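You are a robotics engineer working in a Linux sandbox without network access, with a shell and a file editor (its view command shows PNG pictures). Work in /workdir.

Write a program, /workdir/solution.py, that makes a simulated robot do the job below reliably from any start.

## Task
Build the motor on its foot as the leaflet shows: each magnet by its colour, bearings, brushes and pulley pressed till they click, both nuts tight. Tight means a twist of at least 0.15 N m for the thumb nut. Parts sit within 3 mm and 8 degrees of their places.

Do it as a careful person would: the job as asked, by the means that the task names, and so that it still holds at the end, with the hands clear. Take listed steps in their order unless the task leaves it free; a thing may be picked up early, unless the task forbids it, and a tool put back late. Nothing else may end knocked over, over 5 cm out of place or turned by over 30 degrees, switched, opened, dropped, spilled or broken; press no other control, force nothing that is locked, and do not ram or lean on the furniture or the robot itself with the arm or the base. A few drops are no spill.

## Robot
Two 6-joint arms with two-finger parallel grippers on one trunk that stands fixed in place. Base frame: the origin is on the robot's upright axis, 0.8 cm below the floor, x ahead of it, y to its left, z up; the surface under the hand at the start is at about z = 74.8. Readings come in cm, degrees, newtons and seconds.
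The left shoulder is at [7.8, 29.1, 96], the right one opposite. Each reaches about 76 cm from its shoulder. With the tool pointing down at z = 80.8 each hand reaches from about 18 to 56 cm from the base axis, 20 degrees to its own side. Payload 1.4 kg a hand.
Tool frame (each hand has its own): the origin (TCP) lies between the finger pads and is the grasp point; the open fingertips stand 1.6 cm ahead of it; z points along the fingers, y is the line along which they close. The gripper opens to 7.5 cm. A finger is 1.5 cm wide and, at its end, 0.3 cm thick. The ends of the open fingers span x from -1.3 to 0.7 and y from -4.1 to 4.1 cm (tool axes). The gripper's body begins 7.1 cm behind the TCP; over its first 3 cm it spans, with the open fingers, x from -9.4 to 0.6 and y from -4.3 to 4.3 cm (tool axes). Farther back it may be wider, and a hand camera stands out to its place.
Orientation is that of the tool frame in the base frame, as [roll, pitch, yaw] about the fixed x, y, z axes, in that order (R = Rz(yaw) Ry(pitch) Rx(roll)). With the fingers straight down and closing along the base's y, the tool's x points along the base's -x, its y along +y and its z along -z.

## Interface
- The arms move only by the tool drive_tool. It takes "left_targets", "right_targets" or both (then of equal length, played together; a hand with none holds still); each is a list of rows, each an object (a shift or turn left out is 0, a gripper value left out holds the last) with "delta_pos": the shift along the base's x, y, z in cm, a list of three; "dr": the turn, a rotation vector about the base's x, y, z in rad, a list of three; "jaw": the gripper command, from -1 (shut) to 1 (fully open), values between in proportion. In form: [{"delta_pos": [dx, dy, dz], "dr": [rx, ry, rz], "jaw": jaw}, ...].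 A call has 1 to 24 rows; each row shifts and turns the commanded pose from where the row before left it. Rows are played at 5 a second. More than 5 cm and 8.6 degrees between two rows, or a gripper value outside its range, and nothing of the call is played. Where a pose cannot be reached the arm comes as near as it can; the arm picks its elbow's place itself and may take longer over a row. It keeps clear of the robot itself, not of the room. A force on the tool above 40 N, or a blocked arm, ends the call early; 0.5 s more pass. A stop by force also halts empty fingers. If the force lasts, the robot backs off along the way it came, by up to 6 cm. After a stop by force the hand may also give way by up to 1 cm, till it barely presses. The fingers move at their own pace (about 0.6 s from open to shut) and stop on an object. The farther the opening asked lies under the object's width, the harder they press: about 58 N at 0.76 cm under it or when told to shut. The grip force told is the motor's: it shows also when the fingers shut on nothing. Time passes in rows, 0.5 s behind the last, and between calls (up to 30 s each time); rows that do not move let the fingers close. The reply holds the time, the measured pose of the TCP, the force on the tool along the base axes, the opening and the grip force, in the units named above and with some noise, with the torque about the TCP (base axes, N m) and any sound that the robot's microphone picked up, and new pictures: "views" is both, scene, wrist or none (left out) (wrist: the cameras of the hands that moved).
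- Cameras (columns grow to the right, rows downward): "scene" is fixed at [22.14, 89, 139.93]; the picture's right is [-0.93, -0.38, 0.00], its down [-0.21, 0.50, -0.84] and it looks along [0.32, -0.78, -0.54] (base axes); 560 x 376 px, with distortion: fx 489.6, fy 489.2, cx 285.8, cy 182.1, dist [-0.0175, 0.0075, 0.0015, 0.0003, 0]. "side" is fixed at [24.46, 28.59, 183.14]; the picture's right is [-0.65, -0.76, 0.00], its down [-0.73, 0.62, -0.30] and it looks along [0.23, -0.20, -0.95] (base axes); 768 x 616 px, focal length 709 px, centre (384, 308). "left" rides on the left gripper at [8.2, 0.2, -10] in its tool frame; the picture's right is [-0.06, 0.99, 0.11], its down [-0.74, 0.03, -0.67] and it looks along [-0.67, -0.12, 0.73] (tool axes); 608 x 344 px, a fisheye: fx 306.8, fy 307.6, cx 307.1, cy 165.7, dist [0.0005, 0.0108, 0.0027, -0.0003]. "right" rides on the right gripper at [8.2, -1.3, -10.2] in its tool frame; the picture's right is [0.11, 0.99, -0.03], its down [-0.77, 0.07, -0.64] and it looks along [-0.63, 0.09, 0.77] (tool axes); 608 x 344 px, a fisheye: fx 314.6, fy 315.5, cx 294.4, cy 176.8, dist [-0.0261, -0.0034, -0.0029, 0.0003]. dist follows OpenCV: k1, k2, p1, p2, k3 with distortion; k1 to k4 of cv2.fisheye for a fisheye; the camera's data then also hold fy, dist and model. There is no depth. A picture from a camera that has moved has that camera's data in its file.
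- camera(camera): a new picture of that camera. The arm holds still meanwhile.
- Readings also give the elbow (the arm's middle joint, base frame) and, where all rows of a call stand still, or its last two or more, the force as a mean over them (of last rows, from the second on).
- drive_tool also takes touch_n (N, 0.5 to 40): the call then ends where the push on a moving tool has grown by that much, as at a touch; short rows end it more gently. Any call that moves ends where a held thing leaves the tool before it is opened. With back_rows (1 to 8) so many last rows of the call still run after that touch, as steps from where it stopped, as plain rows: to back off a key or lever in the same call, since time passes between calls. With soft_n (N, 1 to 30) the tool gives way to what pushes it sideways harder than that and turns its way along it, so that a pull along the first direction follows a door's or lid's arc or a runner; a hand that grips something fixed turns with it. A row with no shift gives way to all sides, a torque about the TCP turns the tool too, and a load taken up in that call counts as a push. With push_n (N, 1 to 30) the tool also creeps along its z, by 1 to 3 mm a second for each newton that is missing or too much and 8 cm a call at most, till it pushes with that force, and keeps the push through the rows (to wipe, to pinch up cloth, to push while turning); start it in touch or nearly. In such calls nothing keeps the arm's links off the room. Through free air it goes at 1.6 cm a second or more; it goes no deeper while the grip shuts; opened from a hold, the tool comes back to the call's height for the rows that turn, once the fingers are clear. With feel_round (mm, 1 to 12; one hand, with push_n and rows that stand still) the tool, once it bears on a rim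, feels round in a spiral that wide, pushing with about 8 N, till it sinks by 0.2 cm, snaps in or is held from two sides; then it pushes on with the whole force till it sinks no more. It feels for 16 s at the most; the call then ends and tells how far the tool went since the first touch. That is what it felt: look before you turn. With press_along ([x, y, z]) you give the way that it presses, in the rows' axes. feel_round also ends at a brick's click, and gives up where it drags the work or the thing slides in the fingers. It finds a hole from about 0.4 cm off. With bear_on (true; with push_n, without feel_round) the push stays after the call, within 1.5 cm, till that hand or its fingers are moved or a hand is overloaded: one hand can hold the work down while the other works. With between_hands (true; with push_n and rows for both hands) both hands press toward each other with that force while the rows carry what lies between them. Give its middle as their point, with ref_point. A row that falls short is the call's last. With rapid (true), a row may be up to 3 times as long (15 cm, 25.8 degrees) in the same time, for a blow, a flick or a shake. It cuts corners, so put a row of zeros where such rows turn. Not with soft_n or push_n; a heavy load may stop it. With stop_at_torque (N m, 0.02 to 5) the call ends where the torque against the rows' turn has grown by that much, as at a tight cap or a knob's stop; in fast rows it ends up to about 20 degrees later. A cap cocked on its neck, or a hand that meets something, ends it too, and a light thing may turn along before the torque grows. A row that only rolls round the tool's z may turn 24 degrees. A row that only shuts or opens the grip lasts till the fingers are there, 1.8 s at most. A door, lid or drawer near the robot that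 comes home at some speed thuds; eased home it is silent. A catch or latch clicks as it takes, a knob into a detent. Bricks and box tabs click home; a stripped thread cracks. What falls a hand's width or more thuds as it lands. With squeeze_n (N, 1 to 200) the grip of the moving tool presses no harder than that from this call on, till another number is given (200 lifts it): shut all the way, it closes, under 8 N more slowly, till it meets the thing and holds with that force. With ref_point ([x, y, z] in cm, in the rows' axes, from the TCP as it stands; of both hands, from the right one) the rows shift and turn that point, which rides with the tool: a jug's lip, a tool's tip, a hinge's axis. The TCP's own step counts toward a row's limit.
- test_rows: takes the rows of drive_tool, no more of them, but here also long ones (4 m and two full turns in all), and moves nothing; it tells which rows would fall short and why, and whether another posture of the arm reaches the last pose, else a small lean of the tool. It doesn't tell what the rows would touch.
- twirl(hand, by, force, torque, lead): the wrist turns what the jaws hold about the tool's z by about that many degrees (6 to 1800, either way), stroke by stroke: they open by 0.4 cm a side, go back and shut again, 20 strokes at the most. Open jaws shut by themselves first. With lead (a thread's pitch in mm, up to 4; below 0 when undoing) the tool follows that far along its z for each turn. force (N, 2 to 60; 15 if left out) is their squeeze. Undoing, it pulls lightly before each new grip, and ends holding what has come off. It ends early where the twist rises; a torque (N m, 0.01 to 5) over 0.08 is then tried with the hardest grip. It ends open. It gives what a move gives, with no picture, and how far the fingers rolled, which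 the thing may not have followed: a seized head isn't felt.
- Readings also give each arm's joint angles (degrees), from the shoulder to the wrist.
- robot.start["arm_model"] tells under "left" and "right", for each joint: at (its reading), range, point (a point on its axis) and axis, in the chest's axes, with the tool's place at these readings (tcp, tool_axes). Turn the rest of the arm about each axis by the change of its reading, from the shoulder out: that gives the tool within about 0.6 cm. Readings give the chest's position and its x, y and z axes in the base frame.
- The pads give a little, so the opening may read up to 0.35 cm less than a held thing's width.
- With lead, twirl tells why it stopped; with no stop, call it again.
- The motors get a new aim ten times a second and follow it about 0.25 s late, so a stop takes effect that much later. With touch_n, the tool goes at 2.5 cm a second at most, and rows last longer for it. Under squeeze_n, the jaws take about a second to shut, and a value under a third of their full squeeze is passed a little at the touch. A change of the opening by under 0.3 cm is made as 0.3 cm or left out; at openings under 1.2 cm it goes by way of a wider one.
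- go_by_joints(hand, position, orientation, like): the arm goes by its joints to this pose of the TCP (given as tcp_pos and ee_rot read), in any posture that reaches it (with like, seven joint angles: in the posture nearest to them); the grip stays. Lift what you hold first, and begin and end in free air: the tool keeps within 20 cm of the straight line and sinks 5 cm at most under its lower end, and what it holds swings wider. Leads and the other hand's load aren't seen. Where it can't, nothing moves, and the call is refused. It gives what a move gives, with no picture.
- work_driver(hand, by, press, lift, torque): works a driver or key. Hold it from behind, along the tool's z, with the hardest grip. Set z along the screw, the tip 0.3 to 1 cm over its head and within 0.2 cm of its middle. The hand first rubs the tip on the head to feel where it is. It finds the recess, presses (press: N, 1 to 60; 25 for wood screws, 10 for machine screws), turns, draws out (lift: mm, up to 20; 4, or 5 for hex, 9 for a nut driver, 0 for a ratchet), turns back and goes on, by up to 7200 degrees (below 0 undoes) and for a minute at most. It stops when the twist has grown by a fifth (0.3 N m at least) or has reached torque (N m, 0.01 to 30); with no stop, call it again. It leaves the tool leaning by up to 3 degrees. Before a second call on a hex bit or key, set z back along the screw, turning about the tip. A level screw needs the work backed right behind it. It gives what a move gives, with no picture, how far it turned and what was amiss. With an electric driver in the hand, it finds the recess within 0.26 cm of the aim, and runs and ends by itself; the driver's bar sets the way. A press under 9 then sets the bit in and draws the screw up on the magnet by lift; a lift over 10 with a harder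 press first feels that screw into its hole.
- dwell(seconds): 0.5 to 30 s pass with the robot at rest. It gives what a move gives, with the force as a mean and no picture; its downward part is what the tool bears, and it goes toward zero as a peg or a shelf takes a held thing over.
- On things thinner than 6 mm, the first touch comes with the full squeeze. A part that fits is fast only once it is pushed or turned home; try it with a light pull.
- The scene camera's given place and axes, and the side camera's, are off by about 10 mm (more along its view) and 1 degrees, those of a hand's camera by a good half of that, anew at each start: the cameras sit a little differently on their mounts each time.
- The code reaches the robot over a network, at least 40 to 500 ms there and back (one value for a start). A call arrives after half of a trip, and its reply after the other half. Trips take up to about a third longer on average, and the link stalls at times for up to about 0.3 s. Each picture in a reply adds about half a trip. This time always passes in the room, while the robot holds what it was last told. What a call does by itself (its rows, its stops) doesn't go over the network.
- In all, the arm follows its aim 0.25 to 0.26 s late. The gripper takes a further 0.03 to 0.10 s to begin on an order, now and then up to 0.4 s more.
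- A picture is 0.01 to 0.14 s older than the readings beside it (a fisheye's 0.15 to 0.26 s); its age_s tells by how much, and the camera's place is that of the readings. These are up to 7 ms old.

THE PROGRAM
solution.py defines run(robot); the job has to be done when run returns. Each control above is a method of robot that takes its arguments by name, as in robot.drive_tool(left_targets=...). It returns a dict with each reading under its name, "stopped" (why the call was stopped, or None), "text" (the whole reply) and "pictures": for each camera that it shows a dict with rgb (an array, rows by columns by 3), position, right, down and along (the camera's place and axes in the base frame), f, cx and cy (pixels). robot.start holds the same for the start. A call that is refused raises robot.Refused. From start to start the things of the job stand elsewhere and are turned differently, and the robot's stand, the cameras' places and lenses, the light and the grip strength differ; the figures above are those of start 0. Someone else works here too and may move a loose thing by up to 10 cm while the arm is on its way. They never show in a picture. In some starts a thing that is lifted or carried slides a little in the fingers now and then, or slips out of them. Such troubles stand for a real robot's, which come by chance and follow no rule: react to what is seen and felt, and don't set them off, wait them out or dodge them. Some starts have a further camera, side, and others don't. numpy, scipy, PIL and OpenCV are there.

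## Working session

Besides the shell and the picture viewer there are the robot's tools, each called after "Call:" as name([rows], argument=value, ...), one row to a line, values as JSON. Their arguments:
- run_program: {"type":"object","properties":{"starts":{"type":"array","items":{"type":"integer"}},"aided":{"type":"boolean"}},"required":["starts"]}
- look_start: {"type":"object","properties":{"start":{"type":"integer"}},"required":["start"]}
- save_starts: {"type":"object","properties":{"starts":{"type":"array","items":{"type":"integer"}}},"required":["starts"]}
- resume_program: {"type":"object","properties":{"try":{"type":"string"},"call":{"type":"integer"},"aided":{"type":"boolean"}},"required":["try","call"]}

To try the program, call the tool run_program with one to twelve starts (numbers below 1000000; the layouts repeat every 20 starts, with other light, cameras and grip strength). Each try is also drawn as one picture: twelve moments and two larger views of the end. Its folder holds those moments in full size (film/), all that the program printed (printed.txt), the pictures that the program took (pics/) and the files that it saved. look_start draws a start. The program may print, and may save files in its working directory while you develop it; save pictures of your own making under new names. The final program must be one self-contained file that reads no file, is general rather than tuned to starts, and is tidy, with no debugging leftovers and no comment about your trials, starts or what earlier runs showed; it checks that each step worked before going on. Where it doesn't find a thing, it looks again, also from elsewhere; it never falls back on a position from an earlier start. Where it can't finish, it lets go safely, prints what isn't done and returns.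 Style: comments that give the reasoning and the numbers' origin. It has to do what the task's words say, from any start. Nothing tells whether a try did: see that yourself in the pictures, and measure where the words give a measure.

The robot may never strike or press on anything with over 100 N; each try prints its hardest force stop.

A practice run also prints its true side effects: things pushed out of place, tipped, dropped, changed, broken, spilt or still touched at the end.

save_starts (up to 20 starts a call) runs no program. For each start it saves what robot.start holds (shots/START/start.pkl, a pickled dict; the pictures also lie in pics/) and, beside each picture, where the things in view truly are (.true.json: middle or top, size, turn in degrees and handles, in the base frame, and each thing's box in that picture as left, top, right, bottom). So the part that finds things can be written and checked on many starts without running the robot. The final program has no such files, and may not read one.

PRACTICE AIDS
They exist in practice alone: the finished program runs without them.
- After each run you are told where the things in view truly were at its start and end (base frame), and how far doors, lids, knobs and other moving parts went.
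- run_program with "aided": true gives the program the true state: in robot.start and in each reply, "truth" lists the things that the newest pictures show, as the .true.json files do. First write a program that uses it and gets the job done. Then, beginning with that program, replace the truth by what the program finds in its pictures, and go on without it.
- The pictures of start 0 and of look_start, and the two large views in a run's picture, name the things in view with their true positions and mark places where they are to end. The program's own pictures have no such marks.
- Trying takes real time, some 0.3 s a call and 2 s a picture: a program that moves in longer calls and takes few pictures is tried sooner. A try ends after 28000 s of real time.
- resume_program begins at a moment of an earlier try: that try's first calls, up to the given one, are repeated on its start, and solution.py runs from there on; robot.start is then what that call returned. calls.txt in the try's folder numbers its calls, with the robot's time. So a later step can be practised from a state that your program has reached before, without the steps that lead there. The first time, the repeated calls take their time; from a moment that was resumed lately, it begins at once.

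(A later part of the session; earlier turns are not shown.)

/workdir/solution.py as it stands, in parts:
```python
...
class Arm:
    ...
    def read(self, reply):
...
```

```bash
cd /workdir; cat src/k_fitter.py | grep -v '^\s*say(' | cut -c1-170
```

```text
# ---------------------------------------------------------------- guiding a part to its place

class Fitter(Worker):
    """Brings a held part to a place on the motor within a fraction of a millimetre."""

    def tie(self, view):
        """Fits the motor's edges in a view, within what is doubtful of the view's own pose."""
        copies, lever = [body.at(body.T) for body in self.motor], np.eye(6)
        lever[3:, :3] = np.cross(np.eye(3), view.T[:3, 3] - copies[0].middle())
        doubt = lever @ np.linalg.inv(view.information) @ lever.T * 4 + spread(0.1, 0.04) ** 2
        others = self.room.without(*self.motor)
        return Fit(copies, [view], np.linalg.cholesky(doubt), others, rounds=3 - view.sure, search=not view.sure, zoom=0.0)

    def look_at_motor(self, arm, shaken=0.0):
        """A view whose pose is tied to the motor's edges, so that errors of the table's map drop out.

        If the hand may have shaken the motor by some cm, or its edges are missed, the motor is first found anew.
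        """
        view = self.look(arm)
        fit = self.tie(view)
        if view.sure and (shaken or fit.support < 0.27):
            bases = [on_table(8 * shift, shift) for shift in (max(shaken, 0.05), 0.35, 1.2)]
            wide = widening_fit(self.motor, [view], bases, self.room.without(*self.motor), 0.3)  # dbg=
            if np.abs(wide.twist * [6, 6, 6, 1, 1, 1]).max() > 0.1 or wide.support < 0.27:  # dbg
            fit = self.tie(view)
        if fit.support < 0.17 and fit.count > 60:
            self.views = [view]  # dbg
            snap(self, "lost")
            raise Failure("the motor isn't where it was")
        view.T = inverse(fit.change) @ view.T
        arm.believe(view.T @ inverse(arm.mount))
        return view

    def find_motor(self):
        """Finds the foot anew, with all that is on it, and measures the kit's size from close by."""
        foot, others = self.motor[0], self.room.without(*self.motor)
        views = self.look_round(foot.T[:3, 3])
        if not views:
            raise Failure("there is no room to look at the motor")
        for found in Finder(self.room, views, others, foot.T[:3, 3]).collect(["foot"], self.scale):
            # Once parts hide its coloured marks, the foot looks the same after half a turn.
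            flipped = len(self.motor) > 2 and found.T[:3, 0] @ foot.T[:3, 0] < 0
            change = found.T @ pose(about(UP, 180 * flipped)) @ inverse(foot.T)
            for body in self.motor:
                body.T = change @ body.T
        fit = Fit(self.motor, views, on_table(2, 0.2), others)
        if fit.support < 0.25:
            raise Failure("the motor isn't found")
        if len(self.motor) == 1:
            self.scale *= fit.size
            for body in self.room.bodies:
                body.scale = self.scale
        if self.under_way and self.under_way[1].kind in self.missing():
            self.look_in_seat(views, *self.under_way)

    def look_in_seat(self, views, arm, body, seat):
        """A part that was lost over its seat may have dropped into it, or into its mouth; its step then goes on from there."""
        body = body.at(shifted(seat(), 0.2 * UP))
        fit = widening_fit([body], views, (spread(2, (0.06, 0.06, 0.3)), spread(6, (0.12, 0.12, 0.4))), self.room.bodies, 0.4)
        # An empty seat has edges of its own, which give up to 0.3.
        if fit.support > 0.35 and fit.count > 25 and np.linalg.norm(fit.twist[3:5]) < 0.3 and abs(fit.twist[5]) < 0.7:
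            self.room.bodies.append(body)
            # A magnet that hasn't snapped on is taken again like any loose part.
            if not body.kind.endswith("magnet") or self.has_clicked():
                self.dropped_in = arm, body, seat
            self.under_way = None

    def watch(self, arm, bodies, point, known, reach, stay=True):
        """A view that adds to the known ones. Should it put the motor elsewhere, these go along."""
        before = self.motor[0].T
        for q in best_outlooks(self.room, arm, bodies, point, known, self.rng, reach, stay)[:8]:
            with contextlib.suppress(Failure):
                if q is not None:
                    self.go(arm, q, OPEN, polite=True)
                break
        new = self.look_at_motor(arm)
        for view in known:
            view.T = self.motor[0].T @ inverse(before) @ view.T
            if view.arm is not arm:
                view.arm.believe(view.T @ inverse(view.arm.mount))
        return new

    def aim(self, arm, goal, point, care, plumb):
        """Sets the held part plumb over the pose goal(), or so that the shoulder alone lowers it there. Returns its height."""
        inside, tilt = apply(arm.hold, point), 1.0 if arm.held.shape.radius > 4 else 2.0
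        # Each correction scatters by about as much as is asked for, so the demand is eased from one to the next.
        for patience in (0.8, 1.1, 1.4, 1.8, 2.4, np.inf):
            T = goal()
            if is_round(arm.held):
                T = T @ pose(about(UP, signed_angle(T[:3, 0], arm.held.T[:3, 0], T[:3, 2])))
            T, way = T @ inverse(arm.hold), UP if plumb else arm.sinking(inside) / arm.sinking(inside)[2]
            miss, askew = apply(arm.tool(), inside) - apply(T, inside), np.degrees(difference(arm.tool(), T)[:3])
            height, before = miss[2], arm.q
            if max(np.linalg.norm(miss - way * height) / care, np.linalg.norm(askew) / tilt, abs(height - 0.5) / 0.2) < patience:
                break
            if height < 0.15 or np.linalg.norm(miss - way * 0.45) > 0.5:
                self.glide(arm, shifted(T, 1.3 * UP), shifted(T, 0.5 * way), free=height > 0.15)
            else:
                arm.trim(shifted(T, way * np.clip(height, 0.35, 0.6)), inside, across=care, along=0.2, tilt=tilt, tries=2)
            if arm.q is before:
                break
            self.look_at_motor(arm)
        return height

    def sight(self, arm, target, point):
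        """Measures, with both cameras, the held part and the loose part that it is to go onto."""
        body, reach, hold = arm.held, max(3.0, arm.held.shape.radius), arm.hold
        views, loose = [self.look_at_motor(arm, 0.05)], [body] + [target] * (target.kind == "armature" and self.sway > 0.3)
        for outlook in range(3):
            arm.hold, body.T = hold, arm.tool() @ hold
            views.append(self.watch(arm.other, [body, target], apply(body.T, point), views, reach, stay=not outlook))
            doubts = [np.linalg.inv(insights(self.room, views, each, apply(body.T, point), reach)) for each in loose]
            vague = math.sqrt(max(doubt[:2, :2].trace() for doubt in doubts))
            fit = self.measure_hold(arm, views)
            # A part mostly stays within a millimetre of where it was taken, so more than that needs a second witness.
            if vague < 0.08 and fit.support > 0.33 and (outlook or np.linalg.norm(fit.twist[3:]) < 0.22):
                break
        self.views = views  # dbg
        if fit.support < 0.27:
            raise Failure(f"the {body.kind} isn't held as it was taken")
        if target.kind == "armature":
            if self.sway < 1:
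                target.T = pose(None, self.motor[0].world([0, 0, self.motor[0].local(target.T[:3, 3])[2]]))
            basis = spread((self.sway, self.sway, 0), (0.02 * self.sway, 0.02 * self.sway, 0.05))
            fit = Fit([target], views, basis, self.room.without(target), rounds=4, pivot=target.T[:3, 3])  # dbg=

    def offer(self, arm, gate, target, point=(0, 0, 0), care=0.04, beyond=0.7, plumb=False):
        """Measures and aims the held part above the pose gate(), and lowers it to some cm beyond that."""
        self.glide(arm, *(shifted(gate() @ inverse(arm.hold), height * UP) for height in (1.3, 0.7)))
        self.sight(arm, target, point)
        depth = self.aim(arm, gate, point, care, plumb) + beyond
        if plumb:
            self.slide(arm, -depth * UP, 0.3, free=False)
        else:
            self.lower(arm, depth, apply(arm.hold, point))

    def enter(self, arm, gate, target, depth, seat, guided):
        """Leads the held part into an opening, and on to a seat if there is one; gate() is its pose at the mouth.

        The shoulder alone lowers it most exactly, but on a slant, for which a part that is guided already has little room.
        """
        def is_in():
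            self.look_at_motor(arm, 0.1)
            sunk = gate()[:3, 3] - arm.held.T[:3, 3]
            return sunk[2] > depth and np.linalg.norm(sunk[:2]) < 0.6

        # Should the measurement be off, the later aims lie about one play's width to each side.
        for k, shift in enumerate(((0, 0), (0, 0), (0.09, 0), (-0.09, 0), (0, 0.09), (0, -0.09))):
            self.offer(arm, lambda: shifted(gate(), [*shift, 0]), target, care=0.07 if guided else 0.04, plumb=guided and k != 1)
            snap(self, arm.held.kind)
            if not is_in():
                arm.wiggle()
                if not is_in():
                    continue
            if seat is None or self.sink(arm, seat) < 0.5:
                return
        raise Failure(f"the {arm.held.kind} doesn't go in")

    def sink(self, arm, seat):
        """Slides the held part down its guide to a pose; returns how far above that it ends.

        Each cm that it is kept from going makes some 10 N, so the stages only grow while it does go.
        """
        height, stage, stuck = arm.held.T[2, 3] - seat[2, 3], 0.8, 0
        while stuck < 3:
            before, way = height, min(stage, height + 0.25)
            self.slide(arm, -way * UP, 0.5, free=False)
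            if stuck:
                arm.wiggle()
            self.look_at_motor(arm, 0.1)
            height = arm.held.T[2, 3] - seat[2, 3]
            if height < 0.25:
                break
            stage, stuck = (2.5 * stage, stuck) if before - height > 0.4 * way else (1.2, stuck + 1)
        return height

    def bear_down(self, arm, point, most=32):
        """Pushes down, harder and harder, at a point of the tool till something snaps home.

        Push fits take up to 25 N, and the joints' friction a few more; beyond that, fingertips slide off.
        """
        arm.push_point, touch, clicks = point, arm.q, arm.clicks
        before = apply(arm.tool(), point)  # dbg
        try:
            for force in range(5, most + 1, 3):
                if arm.play([touch] * 3, push=-force * UP) or arm.clicks > clicks:
                    break
            arm.grip()
        finally:
            arm.push_point = TIP

    def press(self, body, height, opening):
        """Presses down on a part's top with the fingertips till something clicks."""
        tools = downward(body.world([0, 0, height]), np.arange(-180, 180, 5))
        costs = np.array([rating(self.room, arm, tools, opening, body) + travel(arm, arm.kin.solve(tools)[0]) / 10
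                          for arm in self.arms])
        if np.isinf(costs.min()):
            raise Failure(f"no hand can press the {body.kind}")
        side, k = np.unravel_index(costs.argmin(), costs.shape)
        arm, T = self.arms[side], tools[k]
        if travel(arm, arm.kin.solve(T)[0]) > 8:
            # Till the camera has set the hand right, the fingers stand well clear of the shaft between them.
            self.go(arm, shifted(T, 1.5 * UP), 2.5 * opening)
            self.look_at_motor(arm)
            arm.trim(shifted(T, 1.5 * UP), across=0.15, along=0.4)
        arm.grip(opening)
        self.glide(arm, shifted(T, 1.3 * UP), shifted(T, 0.5 * UP))
        self.look_at_motor(arm)
        way = arm.sinking(TIP) / arm.sinking(TIP)[2]
        arm.trim(shifted(T, 0.4 * way), across=0.07, along=0.2)
        self.lower(arm, (arm.tool() - T)[2, 3] + 0.3)
        if np.linalg.norm(apply(arm.tool() - T, TIP)) < 1.2:
            self.bear_down(arm, TIP)
        self.slide(arm, 2 * UP)

    def click_home(self, body, seat, height, opening):
        """Presses on a part that stands in its seat's mouth till it has clicked, and counts it to the motor."""
        body.T = shifted(seat(), 0.15 * UP)
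        for _ in range(3):
            if not self.has_clicked():
                self.press(body, height, opening)
        if not self.has_clicked():
            if body.kind in TWO_ENDED and body.kind in self.last_seen:
                # Its ends look alike, but it only clicks one way up; and while it was lost it may have turned over.
                body.tried, body.T = True, reversed_pose(body, body.T)
            raise Failure(f"the {body.kind} doesn't click")
        body.T = seat()
        self.motor.append(body)

    def clicks(self):
        return sum(arm.clicks for arm in self.arms)

    def has_clicked(self):
        return self.clicks() > self.clicks_before

    def verify(self, arm, body, seat):
        """Sees with both cameras that a part which was let go sits in its place, and counts it to the motor."""
        for fresh in (False, True):
            body.T, views = seat, []
            for each in (arm, arm.other):
                view = self.watch(each, [body], body.middle(), views, body.shape.radius) if fresh else self.look_at_motor(each)
                views.append(view)
            fit = widening_fit([body], views, (spread(1.5, 0.12), spread(5, 0.5)), self.room.without(body), 0.3)
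            miss = fit.twist @ np.kron(np.eye(2), seat[:3, :3])
            self.views = views  # dbg
            snap(self, "done" + body.kind)
            # The task allows 3 mm and 8 degrees.
            askew = math.degrees(np.linalg.norm(miss[:2] if is_round(body) else miss[:3]))
            if fit.support > 0.2 and np.linalg.norm(miss[3:]) < 0.3 and askew < 8:
                # The can and the shield have less play in their seats than the measurement has.
                body.T = seat if body.kind in ("can", "shield") else body.T
                self.motor.append(body)
                return
        if fit.support < 0.25:
            self.forget(body)
        raise Failure(f"the {body.kind} doesn't sit in its place")
```

```bash
cd /workdir; grep -n "clock" solution.py exp/dev.py | cut -c1-200; grep -n "\.reply\b" solution.py | cut -c1-170; cmp solution.py /tmp/final_v4.py && cp solution.py final_v4.py.txt && cp -r src /tmp/src_v4; grep -n "say(\|dbg\|snap(self\|tr(" solution.py | head; python3 -c "
import ast;ast.parse(open('solution.py').read());import solution;print('ok')"; rm -rf __pycache__
```

```text
solution.py:3196:    def clock(self):
solution.py:3197:        return max(arm.reply["clock"] for arm in self.arms)
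solution.py:3201:        self.room.troubles, self.under_way, begun = [], None, self.clock()
solution.py:3203:            if self.clock() > begun + PATIENCE:
exp/dev.py:16:            x=[l for l in o["text"].split("\n") if not l.startswith(("left_","right_","clock","chest","left joints","right joints"))]
exp/dev.py:21:    with open("say.txt","a") as f: print("#%d t%.0f"%(len(ROBOT.log)-1+BASE,ROBOT.last["clock"]),*a,file=f)
277:        self.reply = reply
315:            self.clicks += str(self.reply.get("heard")).count("snap") - str(self.reply.get("heard")).count("pop")
316:            stopped = self.reply["stopped"] or ("out of reach" if "out of reach" in self.reply["text"] else None)
324:            for arm in (self, self.other)[:bool(stopped) + bool(self.reply["stopped"])]:
325:                arm.read(self.reply)
361:        if "the other arm" in self.reply["text"]:
3190:            elif body or arm.reply[arm.side + "_grip_force"] > 5:
3197:        return max(arm.reply["clock"] for arm in self.arms)
315:            self.clicks += str(self.reply.get("heard")).count("snap") - str(self.reply.get("heard")).count("pop")
ok
```

```bash
cd /workdir; sed -n 8,22p exp/dev.py | cut -c1-200; sed -n 272,290p solution.py; grep -n "\.read(" solution.py
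```

```text
        if n.startswith('__'): raise AttributeError(n)
        f = getattr(s.r, n)
        def g(**k):
            t = time.time()
            o = f(**k); o["wall"] = time.time() - t
            s.log.append((n, k, {a:b for a,b in o.items() if a!='pictures'}))
            if "left_tcp_pos" in o: s.last = o
            if o.get("truth"): s.truth=o["truth"]
            x=[l for l in o["text"].split("\n") if not l.startswith(("left_","right_","clock","chest","left joints","right joints"))]
            if any(x) and n!="camera": say("  TEXT",x,[k for k in o if k not in s.start and 'mean' not in k and 'joints allow' not in k and k!='wall'])
            return o
        return g
def say(*a):
    with open("say.txt","a") as f: print("#%d t%.0f"%(len(ROBOT.log)-1+BASE,ROBOT.last["clock"]),*a,file=f)
class P(pickle.Pickler):
        self.reading = pose(turn, reply[side + "_tcp_pos"])
        self.q = self.kin.refine(np.array(reply[side + "_joint angles"])[list(self.kin.JOINTS)], self.reading)
        self.width = reply[side + "_grip_width"]
        self.force = np.array(reply.get(side + "_mean force", reply[side + "_contact_force"]))
        self.torque = np.array(reply[side + "_wrist_torque"])
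        self.reply = reply

    def bend(self, q):
        """What the true joint angles have beyond the motors' readings q."""
        pitch, swing = math.radians(180 - q[1] - q[2] - q[3]), math.radians(90 - q[4])
        return self.offset + [0, 0, 0, SAG[0] * math.sin(pitch), SAG[1] * math.sin(swing) * math.cos(pitch), 0]

    def angles(self):
        return self.q + self.bend(self.q) - self.slack + self.residue

    def tool(self):
        return self.kin.forward(self.angles())

    def loads(self, q):
258:        self.read(robot.start)
314:            self.read(self.robot.drive_tool(**{self.side + "_targets": rows}, **options))
325:                arm.read(self.reply)
```

Call:
run_program(starts=[142,143,147,149,150,152,153,156,158,159], aided=false)

```text
start 142: the program ran to its end; ended at 2581 s after 1747 calls; force stops 0; side effects: none; picture: runs/046_start142/film.png
truly, at the start (base frame, cm): motor foot middle [53.7, -5.9, 79.5], turned -179.0 degrees; copper armature middle [40.4, -13.0, 80.2], turned 43.0 degrees; brass spacer middle [61.8, 38.8, 75.1], turned -130.0 degrees; steel motor can middle [50.1, 30.0, 77.8], turned -7.0 degrees; end shield middle [37.4, 12.6, 75.4], turned -119.0 degrees; cooling fan middle [57.0, -36.5, 75.7], turned 17.0 degrees; ball bearing middle [44.5, -20.9, 75.1], turned -28.0 degrees; red magnet middle [54.3, 5.4, 76.9], turned -69.0 degrees; blue magnet middle [45.7, 18.9, 75.5], turned -139.0 degrees; ball bearing middle [30.7, -30.2, 75.1], turned 3.0 degrees; yellow carbon brush middle [61.1, -23.4, 77.0], turned 129.0 degrees; yellow carbon brush middle [63.8, -26.7, 77.0], turned -44.0 degrees; thumb nut middle [42.1, -4.2, 75.4], turned -98.0 degrees; thumb nut middle [62.6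, -39.7, 75.4], turned 180.0 degrees; black pulley middle [43.8, 34.2, 75.4], turned 142.0 degrees; scrap tray middle [50.7, 64.0, 76.0], turned -83.0 degrees
truly, at the end (base frame, cm): motor foot middle [35.5, 5.4, 79.5], turned 174.0 degrees; copper armature middle [35.5, 5.3, 82.0], turned -3.0 degrees; brass spacer middle [35.5, 5.4, 82.1], turned -178.0 degrees; steel motor can middle [35.5, 5.4, 79.5], turned -6.0 degrees; end shield middle [35.5, 5.3, 83.2], turned 174.0 degrees; cooling fan middle [35.5, 5.3, 85.2], turned 80.0 degrees; ball bearing middle [35.5, 5.4, 76.9], turned -42.0 degrees; red magnet middle [35.7, 7.1, 78.6], turned 177.0 degrees; blue magnet middle [35.3, 3.7, 78.6], turned 175.0 degrees; ball bearing middle [35.5, 5.3, 83.8], turned 121.0 degrees; yellow carbon brush middle [35.7, 7.3, 83.2], turned 177.0 degrees; yellow carbon brush middle [35.3, 3.4, 83.2], turned -7.0 degrees; thumb nut middle [31.6, 5.8, 84.0], turned -40.0 degrees; thumb nut middle [39.4, 4.9, 84.0], turned -37.0 degrees; black pulley middle [35.5, 5.3, 87.0], turned 62.0 degrees; scrap tray middle [50.7, 64.0, 76.0], turned -83.0 degrees
The motor is built.

start 143: the program ran to its end; ended at 3187 s after 2042 calls; force stops 0; side effects: none; picture: runs/046_start143/film.png
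truly, at the start (base frame, cm): motor foot middle [55.5, 13.9, 78.1], turned 25.0 degrees; copper armature middle [33.5, 7.1, 78.8], turned -161.0 degrees; brass spacer middle [29.7, -10.0, 73.7], turned -18.0 degrees; steel motor can middle [54.4, 27.1, 76.4], turned 11.0 degrees; end shield middle [59.4, 39.5, 74.0], turned 115.0 degrees; cooling fan middle [28.9, 21.4, 74.3], turned 28.0 degrees; ball bearing middle [48.3, 1.3, 73.7], turned -177.0 degrees; red magnet middle [39.5, 54.6, 74.1], turned -147.0 degrees; blue magnet middle [47.9, 35.1, 74.1], turned 89.0 degrees; ball bearing middle [39.1, 1.2, 73.7], turned 139.0 degrees; yellow carbon brush middle [43.6, 5.7, 73.7], turned 41.0 degrees; yellow carbon brush middle [70.6, -3.0, 75.6], turned 109.0 degrees; thumb nut middle [41.9, 29.1, 74.0], turned 87.0 degrees; thumb nut middle [57.6, -5.5, 74.0], turned -80.0 degrees; black pulley middle [40.5, 35.3, 74.0], turned -28.0 degrees
truly, at the end (base frame, cm): motor foot middle [35.4, 1.0, 78.1], turned 3.0 degrees; copper armature middle [35.4, 1.0, 80.6], turned -163.0 degrees; brass spacer middle [35.4, 1.0, 80.6], turned 28.0 degrees; steel motor can middle [35.4, 1.0, 78.0], turned -106.0 degrees; end shield middle [35.4, 1.0, 81.8], turned -178.0 degrees; cooling fan middle [35.4, 1.0, 83.7], turned -79.0 degrees; ball bearing middle [35.4, 1.0, 75.4], turned 130.0 degrees; blue magnet middle [35.3, 2.8, 77.1], turned 4.0 degrees; ball bearing middle [35.4, 1.0, 82.3], turned 111.0 degrees; yellow carbon brush middle [35.3, 3.0, 81.8], turned 2.0 degrees; yellow carbon brush middle [35.5, -0.9, 81.8], turned -179.0 degrees; thumb nut middle [31.5, 0.8, 82.6], turned 171.0 degrees; thumb nut middle [39.3, 1.3, 82.6], turned -93.0 degrees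; black pulley middle [35.4, 1.0, 85.5], turned -138.0 degrees
Trouble: the fingers missed the shield.
Trouble: the fan isn't where it was.
The motor is built.

start 147: the program ran to its end; ended at 4717 s after 2386 calls; force stops 0; side effects: none; picture: runs/046_start147/film.png
truly, at the start (base frame, cm): motor foot middle [55.1, 3.9, 79.8], turned -88.0 degrees; copper armature middle [41.6, -9.2, 80.5], turned -23.0 degrees; brass spacer middle [62.2, -31.8, 75.2], turned 116.0 degrees; steel motor can middle [65.8, 26.6, 78.0], turned 66.0 degrees; end shield middle [50.9, 36.0, 75.4], turned -89.0 degrees; cooling fan middle [42.5, 18.1, 75.8], turned 3.0 degrees; ball bearing middle [30.3, -7.2, 75.2], turned 132.0 degrees; red magnet middle [37.4, 8.5, 75.6], turned 113.0 degrees; blue magnet middle [43.6, -28.3, 75.6], turned -110.0 degrees; ball bearing middle [37.2, -22.1, 75.2], turned -65.0 degrees; yellow carbon brush middle [56.8, -7.3, 75.2], turned -147.0 degrees; yellow carbon brush middle [58.0, -24.4, 77.1], turned 85.0 degrees; thumb nut middle [55.3, 18.6, 75.4], turned -46.0 degrees; thumb nut middle [46.8, -10.8, 75.4], turned -88.0 degrees; black pulley middle [42.8, 30.7, 75.5], turned 118.0 degrees
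truly, at the end (base frame, cm): motor foot middle [33.7, 3.5, 79.8], turned 6.0 degrees; copper armature middle [33.6, 3.4, 82.4], turned 24.0 degrees; brass spacer middle [33.7, 3.4, 82.4], turned -175.0 degrees; steel motor can middle [33.6, 3.5, 79.7], turned 144.0 degrees; end shield middle [33.6, 3.4, 83.7], turned -174.0 degrees; cooling fan middle [33.7, 3.4, 85.7], turned -34.0 degrees; ball bearing middle [33.7, 3.5, 77.0], turned 48.0 degrees; red magnet middle [33.9, 1.7, 78.8], turned 6.0 degrees; blue magnet middle [33.5, 5.2, 78.8], turned 5.0 degrees; ball bearing middle [33.6, 3.4, 84.2], turned -3.0 degrees; yellow carbon brush middle [33.8, 1.3, 83.6], turned -175.0 degrees; yellow carbon brush middle [33.4, 5.4, 83.6], turned -175.0 degrees; thumb nut middle [29.6, 3.0, 84.5], turned -144.0 degrees; thumb nut middle [37.8, 3.9, 84.5], turned 139.0 degrees; black pulley middle [33.6, 3.4, 87.6], turned 34.0 degrees; parts block middle [58.3, -19.2, 76.0], turned -96.0 degrees
Trouble: the blue magnet isn't where it was.
Trouble: the blue magnet didn't stay where it was set down.
Trouble: the can isn't where it was.
Not done: a part that had snapped home was heard to come loose.

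start 149: the program ran to its end; ended at 3739 s after 1942 calls; force stops 0; side effects: none; picture: runs/046_start149/film.png
truly, at the start (base frame, cm): motor foot middle [57.9, -2.9, 79.4], turned -100.0 degrees; copper armature middle [37.4, -7.2, 80.0], turned 141.0 degrees; brass spacer middle [49.2, -2.0, 75.3], turned 154.0 degrees; steel motor can middle [62.2, 23.7, 77.8], turned -85.0 degrees; end shield middle [57.8, 11.6, 75.5], turned 100.0 degrees; cooling fan middle [30.7, 15.3, 75.9], turned -74.0 degrees; ball bearing middle [47.9, -16.7, 75.3], turned 92.0 degrees; red magnet middle [47.0, 6.8, 75.6], turned -148.0 degrees; blue magnet middle [67.0, 6.5, 75.6], turned 111.0 degrees; ball bearing middle [42.4, -23.0, 75.3], turned 51.0 degrees; yellow carbon brush middle [57.4, -23.0, 75.3], turned -110.0 degrees; yellow carbon brush middle [70.5, -19.1, 75.3], turned -34.0 degrees; thumb nut middle [46.5, -32.6, 75.5], turned 143.0 degrees; thumb nut middle [51.2, -31.3, 75.5], turned 46.0 degrees; black pulley middle [50.6, 19.4, 75.6], turned -134.0 degrees; parts block middle [64.0, -20.5, 76.1], turned -86.0 degrees
truly, at the end (base frame, cm): motor foot middle [33.2, 8.7, 79.4], turned -26.0 degrees; copper armature middle [33.2, 8.7, 81.7], turned 163.0 degrees; brass spacer middle [33.2, 8.7, 81.8], turned -165.0 degrees; steel motor can middle [33.2, 8.7, 79.3], turned -116.0 degrees; end shield middle [33.2, 8.7, 82.9], turned 154.0 degrees; cooling fan middle [33.2, 8.7, 84.7], turned -100.0 degrees; ball bearing middle [33.2, 8.7, 76.9], turned 30.0 degrees; red magnet middle [32.5, 7.3, 78.5], turned -27.0 degrees; blue magnet middle [33.9, 10.2, 78.5], turned -25.0 degrees; ball bearing middle [33.2, 8.7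, 83.4], turned 11.0 degrees; yellow carbon brush middle [32.4, 7.0, 82.8], turned 154.0 degrees; yellow carbon brush middle [34.0, 10.3, 82.8], turned -27.0 degrees; thumb nut middle [36.5, 7.1, 83.6], turned -67.0 degrees; thumb nut middle [29.9, 10.3, 83.6], turned -79.0 degrees; black pulley middle [33.2, 8.7, 86.3], turned 157.0 degrees; parts block middle [64.0, -20.5, 76.1], turned -86.0 degrees
Trouble: the arms are in each other's way.
The motor is built.

start 150: the program ran to its end; ended at 4047 s after 2366 calls; force stops 0; side effects: none; picture: runs/046_start150/film.png
truly, at the start (base frame, cm): motor foot middle [50.3, 16.6, 78.8], turned -154.0 degrees; copper armature middle [42.0, -7.0, 79.5], turned 178.0 degrees; brass spacer middle [64.0, 24.7, 74.4], turned -23.0 degrees; steel motor can middle [52.1, 40.1, 77.1], turned 51.0 degrees; end shield middle [31.4, 38.2, 74.6], turned 120.0 degrees; cooling fan middle [32.6, 25.8, 75.0], turned 23.0 degrees; ball bearing middle [37.9, 11.4, 74.4], turned 112.0 degrees; red magnet middle [43.4, 63.9, 74.7], turned -34.0 degrees; blue magnet middle [53.0, 32.6, 74.7], turned 81.0 degrees; ball bearing middle [55.2, 6.5, 74.4], turned -177.0 degrees; yellow carbon brush middle [68.6, 19.4, 74.4], turned -63.0 degrees; yellow carbon brush middle [68.1, 10.0, 74.4], turned -68.0 degrees; thumb nut middle [48.0, -0.5, 74.6], turned -148.0 degrees; thumb nut middle [59.2, -11.3, 74.6], turned 105.0 degrees; black pulley middle [61.5, 57.7, 74.7], turned 4.0 degrees
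truly, at the end (base frame, cm): motor foot middle [33.4, 3.3, 78.8], turned -176.0 degrees; copper armature middle [33.4, 3.3, 81.4], turned 124.0 degrees; brass spacer middle [33.4, 3.3, 81.4], turned -53.0 degrees; steel motor can middle [33.4, 3.2, 78.7], turned 85.0 degrees; end shield middle [33.3, 3.3, 82.6], turned -176.0 degrees; cooling fan middle [33.4, 3.3, 84.6], turned 55.0 degrees; ball bearing middle [33.3, 3.3, 83.1], turned 118.0 degrees; red magnet middle [33.3, 5.1, 77.8], turned -177.0 degrees; blue magnet middle [33.5, 1.6, 77.8], turned -177.0 degrees; ball bearing middle [33.4, 3.3, 76.1], turned -154.0 degrees; yellow carbon brush middle [33.2, 5.3, 82.6], turned 4.0 degrees; yellow carbon brush middle [33.5, 1.3, 82.6], turned -176.0 degrees; thumb nut middle [29.4, 3.1, 83.4], turned -161.0 degrees; thumb nut middle [37.4, 3.6, 83.4], turned -106.0 degrees; black pulley middle [33.4, 3.3, 86.4], turned -37.0 degrees
Trouble: the blue magnet didn't stay where it was set down.
Trouble: the blue magnet slipped out.
Trouble: the blue magnet isn't where it was.
Trouble: the blue magnet slipped out.
Trouble: the blue magnet slipped out.
The motor is built.

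start 152: the program ran to its end; ended at 3092 s after 1662 calls; force stops 0; side effects: none; picture: runs/046_start152/film.png
truly, at the start (base frame, cm): motor foot middle [62.0, 12.2, 78.1], turned -15.0 degrees; copper armature middle [48.2, -7.0, 78.7], turned -7.0 degrees; brass spacer middle [33.2, 22.8, 74.0], turned -59.0 degrees; steel motor can middle [51.2, 36.7, 76.5], turned -94.0 degrees; end shield middle [42.6, 24.3, 74.3], turned -167.0 degrees; cooling fan middle [50.7, 2.4, 74.6], turned 53.0 degrees; ball bearing middle [54.3, -17.4, 74.0], turned 156.0 degrees; red magnet middle [57.0, 0.6, 74.4], turned -17.0 degrees; blue magnet middle [68.2, 30.1, 74.4], turned 62.0 degrees; ball bearing middle [48.4, -22.0, 74.0], turned -19.0 degrees; yellow carbon brush middle [63.0, -8.0, 74.6], turned 72.0 degrees; yellow carbon brush middle [65.0, -16.8, 75.7], turned 100.0 degrees; thumb nut middle [44.6, 14.2, 74.3], turned -162.0 degrees; thumb nut middle [37.3, 37.3, 74.3], turned -146.0 degrees; black pulley middle [39.7, -12.2, 74.3], turned -104.0 degrees
truly, at the end (base frame, cm): motor foot middle [38.3, 1.3, 78.1], turned 12.0 degrees; copper armature middle [38.2, 1.3, 80.4], turned -66.0 degrees; brass spacer middle [38.2, 1.3, 80.4], turned -98.0 degrees; steel motor can middle [38.2, 1.4, 78.0], turned -87.0 degrees; end shield middle [38.2, 1.2, 81.5], turned -168.0 degrees; cooling fan middle [38.2, 1.2, 83.3], turned 64.0 degrees; ball bearing middle [38.3, 1.3, 75.6], turned -124.0 degrees; red magnet middle [38.6, -0.3, 77.2], turned 12.0 degrees; blue magnet middle [37.9, 2.9, 77.2], turned 11.0 degrees; ball bearing middle [38.2, 1.2, 82.0], turned 16.0 degrees; yellow carbon brush middle [38.6, -0.6,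 81.5], turned -167.0 degrees; yellow carbon brush middle [37.8, 3.0, 81.5], turned -169.0 degrees; thumb nut middle [41.8, 2.1, 82.2], turned -158.0 degrees; thumb nut middle [34.7, 0.5, 82.2], turned -41.0 degrees; black pulley middle [38.2, 1.2, 84.9], turned -95.0 degrees
Trouble: the can isn't where it was.
The motor is built.

start 153: the program ran to its end; ended at 2674 s after 1768 calls; force stops 0; side effects: none; picture: runs/046_start153/film.png
truly, at the start (base frame, cm): motor foot middle [58.5, 15.2, 79.4], turned -10.0 degrees; copper armature middle [51.4, -25.7, 80.1], turned -125.0 degrees; brass spacer middle [37.5, -6.5, 75.2], turned 127.0 degrees; steel motor can middle [39.1, 37.3, 77.8], turned -111.0 degrees; end shield middle [49.8, 37.1, 75.5], turned -66.0 degrees; cooling fan middle [34.7, 49.7, 75.8], turned -88.0 degrees; ball bearing middle [40.1, 13.1, 75.2], turned -13.0 degrees; red magnet middle [60.8, 30.2, 75.6], turned -31.0 degrees; blue magnet middle [39.0, 56.8, 75.6], turned 9.0 degrees; ball bearing middle [42.9, -11.0, 75.2], turned 59.0 degrees; yellow carbon brush middle [63.7, 3.0, 75.8], turned 172.0 degrees; yellow carbon brush middle [68.1, -10.0, 75.2], turned -28.0 degrees; thumb nut middle [50.7, -6.1, 75.5], turned -105.0 degrees; thumb nut middle [61.8, -18.1, 75.5], turned -91.0 degrees; black pulley middle [41.3, 26.5, 75.5], turned -95.0 degrees
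truly, at the end (base frame, cm): motor foot middle [34.3, 2.8, 79.4], turned 3.0 degrees; copper armature middle [34.3, 2.8, 81.8], turned -87.0 degrees; brass spacer middle [34.3, 2.8, 81.9], turned 178.0 degrees; steel motor can middle [34.2, 2.7, 79.4], turned -151.0 degrees; end shield middle [34.3, 2.7, 83.0], turned 3.0 degrees; cooling fan middle [34.3, 2.7, 84.9], turned -169.0 degrees; ball bearing middle [34.3, 2.7, 83.5], turned -87.0 degrees; red magnet middle [34.3, 1.1, 78.5], turned 2.0 degrees; blue magnet middle [34.2, 4.4, 78.5], turned 1.0 degrees; ball bearing middle [34.3, 2.8, 76.9], turned 81.0 degrees; yellow carbon brush middle [34.3, 0.8, 83.0], turned -177.0 degrees; yellow carbon brush middle [34.2, 4.6, 83.0], turned 4.0 degrees; thumb nut middle [38.0, 3.0, 83.8], turned 103.0 degrees; thumb nut middle [30.5, 2.6, 83.8], turned -133.0 degrees; black pulley middle [34.3, 2.7, 86.6], turned -105.0 degrees
Trouble: the brush isn't found again.
The motor is built.

start 156: the program ran to its end; ended at 2906 s after 1656 calls; force stops 0; side effects: none; picture: runs/046_start156/film.png
truly, at the start (base frame, cm): motor foot middle [52.2, -8.4, 79.0], turned 105.0 degrees; copper armature middle [36.6, -3.7, 79.7], turned 94.0 degrees; brass spacer middle [51.4, -44.9, 74.4], turned 85.0 degrees; steel motor can middle [42.7, 33.4, 77.3], turned 146.0 degrees; end shield middle [67.7, 8.0, 74.7], turned 92.0 degrees; cooling fan middle [61.4, 11.5, 75.1], turned 58.0 degrees; ball bearing middle [48.6, -25.0, 74.4], turned 157.0 degrees; red magnet middle [40.4, 7.5, 74.8], turned -176.0 degrees; blue magnet middle [53.6, 5.0, 74.8], turned -103.0 degrees; ball bearing middle [35.0, -28.1, 74.4], turned -65.0 degrees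; yellow carbon brush middle [58.9, -25.3, 76.4], turned 116.0 degrees; yellow carbon brush middle [60.8, -29.2, 76.4], turned 110.0 degrees; thumb nut middle [38.4, -40.3, 74.7], turned 41.0 degrees; thumb nut middle [33.1, -10.4, 74.7], turned -118.0 degrees; black pulley middle [66.9, 37.3, 74.8], turned 11.0 degrees; parts block middle [58.5, -24.5, 75.3], turned -64.0 degrees
truly, at the end (base frame, cm): motor foot middle [36.3, 0.0, 79.0], turned 171.0 degrees; copper armature middle [36.3, 0.0, 81.6], turned 59.0 degrees; steel motor can middle [36.3, -0.1, 79.0], turned 94.0 degrees; end shield middle [36.2, 0.0, 82.9], turned -10.0 degrees; cooling fan middle [36.2, 0.0, 84.9], turned 45.0 degrees; ball bearing middle [36.3, 0.0, 76.2], turned 135.0 degrees; red magnet middle [36.6, 1.8, 78.0], turned 171.0 degrees; blue magnet middle [36.0, -1.7, 78.0], turned 170.0 degrees; ball bearing middle [36.2, 0.0, 83.5], turned -85.0 degrees; yellow carbon brush middle [36.6, 2.0, 82.9], turned 171.0 degrees; yellow carbon brush middle [35.9, -2.0, 82.9], turned 170.0 degrees; thumb nut middle [40.3, -0.6, 83.7], turned 162.0 degrees; thumb nut middle [32.2, 0.7, 83.7], turned 134.0 degrees; black pulley middle [36.3, 0.0, 86.8], turned 42.0 degrees; parts block middle [58.4, -24.5, 75.3], turned -64.0 degrees
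Trouble: the red magnet slipped out.
Trouble: the red magnet can't be set down as it is held.
The motor is built.

start 158: the program ran to its end; ended at 3348 s after 1900 calls; force stops 0; side effects: none; picture: runs/046_start158/film.png
truly, at the start (base frame, cm): motor foot middle [52.9, 26.3, 79.4], turned 16.0 degrees; copper armature middle [38.0, 4.5, 80.1], turned 159.0 degrees; brass spacer middle [48.9, -1.1, 74.7], turned -6.0 degrees; steel motor can middle [35.1, 29.3, 77.6], turned 137.0 degrees; end shield middle [37.0, 16.8, 75.0], turned -102.0 degrees; cooling fan middle [44.9, 68.3, 75.3], turned 19.0 degrees; ball bearing middle [44.0, 9.0, 74.7], turned 158.0 degrees; red magnet middle [54.1, -15.4, 75.1], turned 76.0 degrees; blue magnet middle [42.7, 48.5, 75.1], turned 96.0 degrees; ball bearing middle [44.0, 21.7, 74.7], turned 112.0 degrees; yellow carbon brush middle [60.9, 14.2, 74.7], turned 10.0 degrees; yellow carbon brush middle [62.8, 10.7, 74.7], turned -58.0 degrees; thumb nut middle [55.9, 35.7, 75.0], turned 119.0 degrees; thumb nut middle [54.1, -2.2, 75.0], turned -25.0 degrees; black pulley middle [46.1, 40.7, 75.0], turned -4.0 degrees; parts block middle [55.3, 10.7, 75.6], turned -76.0 degrees
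truly, at the end (base frame, cm): motor foot middle [34.9, -0.7, 79.4], turned 9.0 degrees; copper armature middle [34.8, -0.7, 82.0], turned 164.0 degrees; brass spacer middle [34.9, -0.7, 82.1], turned -34.0 degrees; steel motor can middle [34.8, -0.7, 79.3], turned 22.0 degrees; end shield middle [34.8, -0.8, 83.3], turned 9.0 degrees; cooling fan middle [34.8, -0.7, 85.4], turned -41.0 degrees; ball bearing middle [34.9, -0.7, 76.5], turned 176.0 degrees; red magnet middle [35.1, -2.5, 78.3], turned 10.0 degrees; blue magnet middle [34.6, 1.1, 78.3], turned 10.0 degrees; ball bearing middle [34.8, -0.8, 83.9], turned -175.0 degrees; yellow carbon brush middle [35.2, -2.8, 83.3], turned -171.0 degrees; yellow carbon brush middle [34.5, 1.3, 83.3], turned 9.0 degrees; thumb nut middle [30.7, -1.3, 84.1], turned 12.0 degrees; thumb nut middle [39.0, 0.0, 84.1], turned -172.0 degrees; black pulley middle [34.8, -0.7, 87.2], turned -125.0 degrees; parts block middle [55.3, 10.7, 75.6], turned -76.0 degrees
Trouble: the foot slipped out.
Trouble: the foot slipped out.
Trouble: the blue magnet didn't stay where it was set down.
Trouble: the blue magnet didn't stay where it was set down.
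The motor is built.

start 159: the program ran to its end; ended at 3517 s after 2259 calls; force stops 0; side effects: none; picture: runs/046_start159/film.png
truly, at the start (base frame, cm): motor foot middle [57.2, -7.1, 78.3], turned -121.0 degrees; copper armature middle [52.9, -47.3, 79.0], turned -30.0 degrees; brass spacer middle [49.4, -34.0, 73.9], turned 119.0 degrees; steel motor can middle [59.7, 38.6, 76.6], turned 146.0 degrees; end shield middle [54.8, 16.4, 74.2], turned -55.0 degrees; cooling fan middle [37.5, -34.6, 74.5], turned 138.0 degrees; ball bearing middle [47.2, -17.6, 73.9], turned -5.0 degrees; red magnet middle [38.8, 36.8, 74.3], turned 10.0 degrees; blue magnet middle [65.0, 18.0, 74.3], turned 102.0 degrees; ball bearing middle [34.5, -28.4, 73.9], turned -33.0 degrees; yellow carbon brush middle [49.6, -3.6, 73.9], turned 12.0 degrees; yellow carbon brush middle [54.8, -35.3, 75.8], turned 93.0 degrees; thumb nut middle [46.0, -28.9, 74.2], turned -95.0 degrees; thumb nut middle [74.7, 9.3, 74.2], turned 119.0 degrees; black pulley middle [45.2, 7.6, 74.2], turned 44.0 degrees; parts block middle [55.0, -30.4, 74.7], turned -92.0 degrees
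truly, at the end (base frame, cm): motor foot middle [36.2, -2.2, 78.3], turned -178.0 degrees; copper armature middle [36.2, -2.2, 80.7], turned 133.0 degrees; brass spacer middle [36.2, -2.2, 80.8], turned -143.0 degrees; steel motor can middle [36.2, -2.2, 78.2], turned 111.0 degrees; end shield middle [36.1, -2.2, 81.9], turned 2.0 degrees; cooling fan middle [36.1, -2.2, 83.9], turned 175.0 degrees; ball bearing middle [36.2, -2.2, 75.6], turned 67.0 degrees; red magnet middle [36.1, -0.5, 77.3], turned -179.0 degrees; blue magnet middle [36.3, -3.9, 77.3], turned -178.0 degrees; ball bearing middle [36.1, -2.2, 82.5], turned -31.0 degrees; yellow carbon brush middle [36.1, -0.3, 81.9], turned 2.0 degrees; yellow carbon brush middle [36.2, -4.1, 81.9], turned -178.0 degrees; thumb nut middle [32.3, -2.4, 82.7], turned 118.0 degrees; thumb nut middle [40.1, -2.1, 82.7], turned 175.0 degrees; black pulley middle [36.2, -2.2, 85.6], turned 35.0 degrees; parts block middle [54.9, -30.5, 74.7], turned -92.0 degrees
Trouble: the brush isn't where it was.
Trouble: row 1 steps farther than a row can; nothing moved.
The motor is built.
```

```bash
cd /workdir; ls runs/046_start147 runs/046_start147/film; head -5 runs/046_start147/calls.txt | cut -c1-300; grep -c . runs/046_start147/calls.txt; for s in 142 143 147 149 150 152 153 156 158 159; do echo S$s $(grep -ci "snap\|pop\|thud\|heard" runs/046_start$s/calls.txt); done; ls runs/046_start147/pics | wc -l
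```

```text
runs/046_start147:
calls.txt
film
film.png
pics
printed.txt
solution.py

runs/046_start147/film:
00_0s.png
01_75s.png
02_226s.png
03_450s.png
04_851s.png
05_1165s.png
06_1601s.png
07_2190s.png
08_2989s.png
09_3489s.png
10_4072s.png
11_4717s.png
1 3.0 s drive_tool
2 5.7 s drive_tool
3 6.1 s camera
4 10.8 s drive_tool
5 11.3 s camera
2386
S142 0
S143 0
S147 0
S149 0
S150 0
S152 0
S153 0
S156 0
S158 0
S159 0
1036
```

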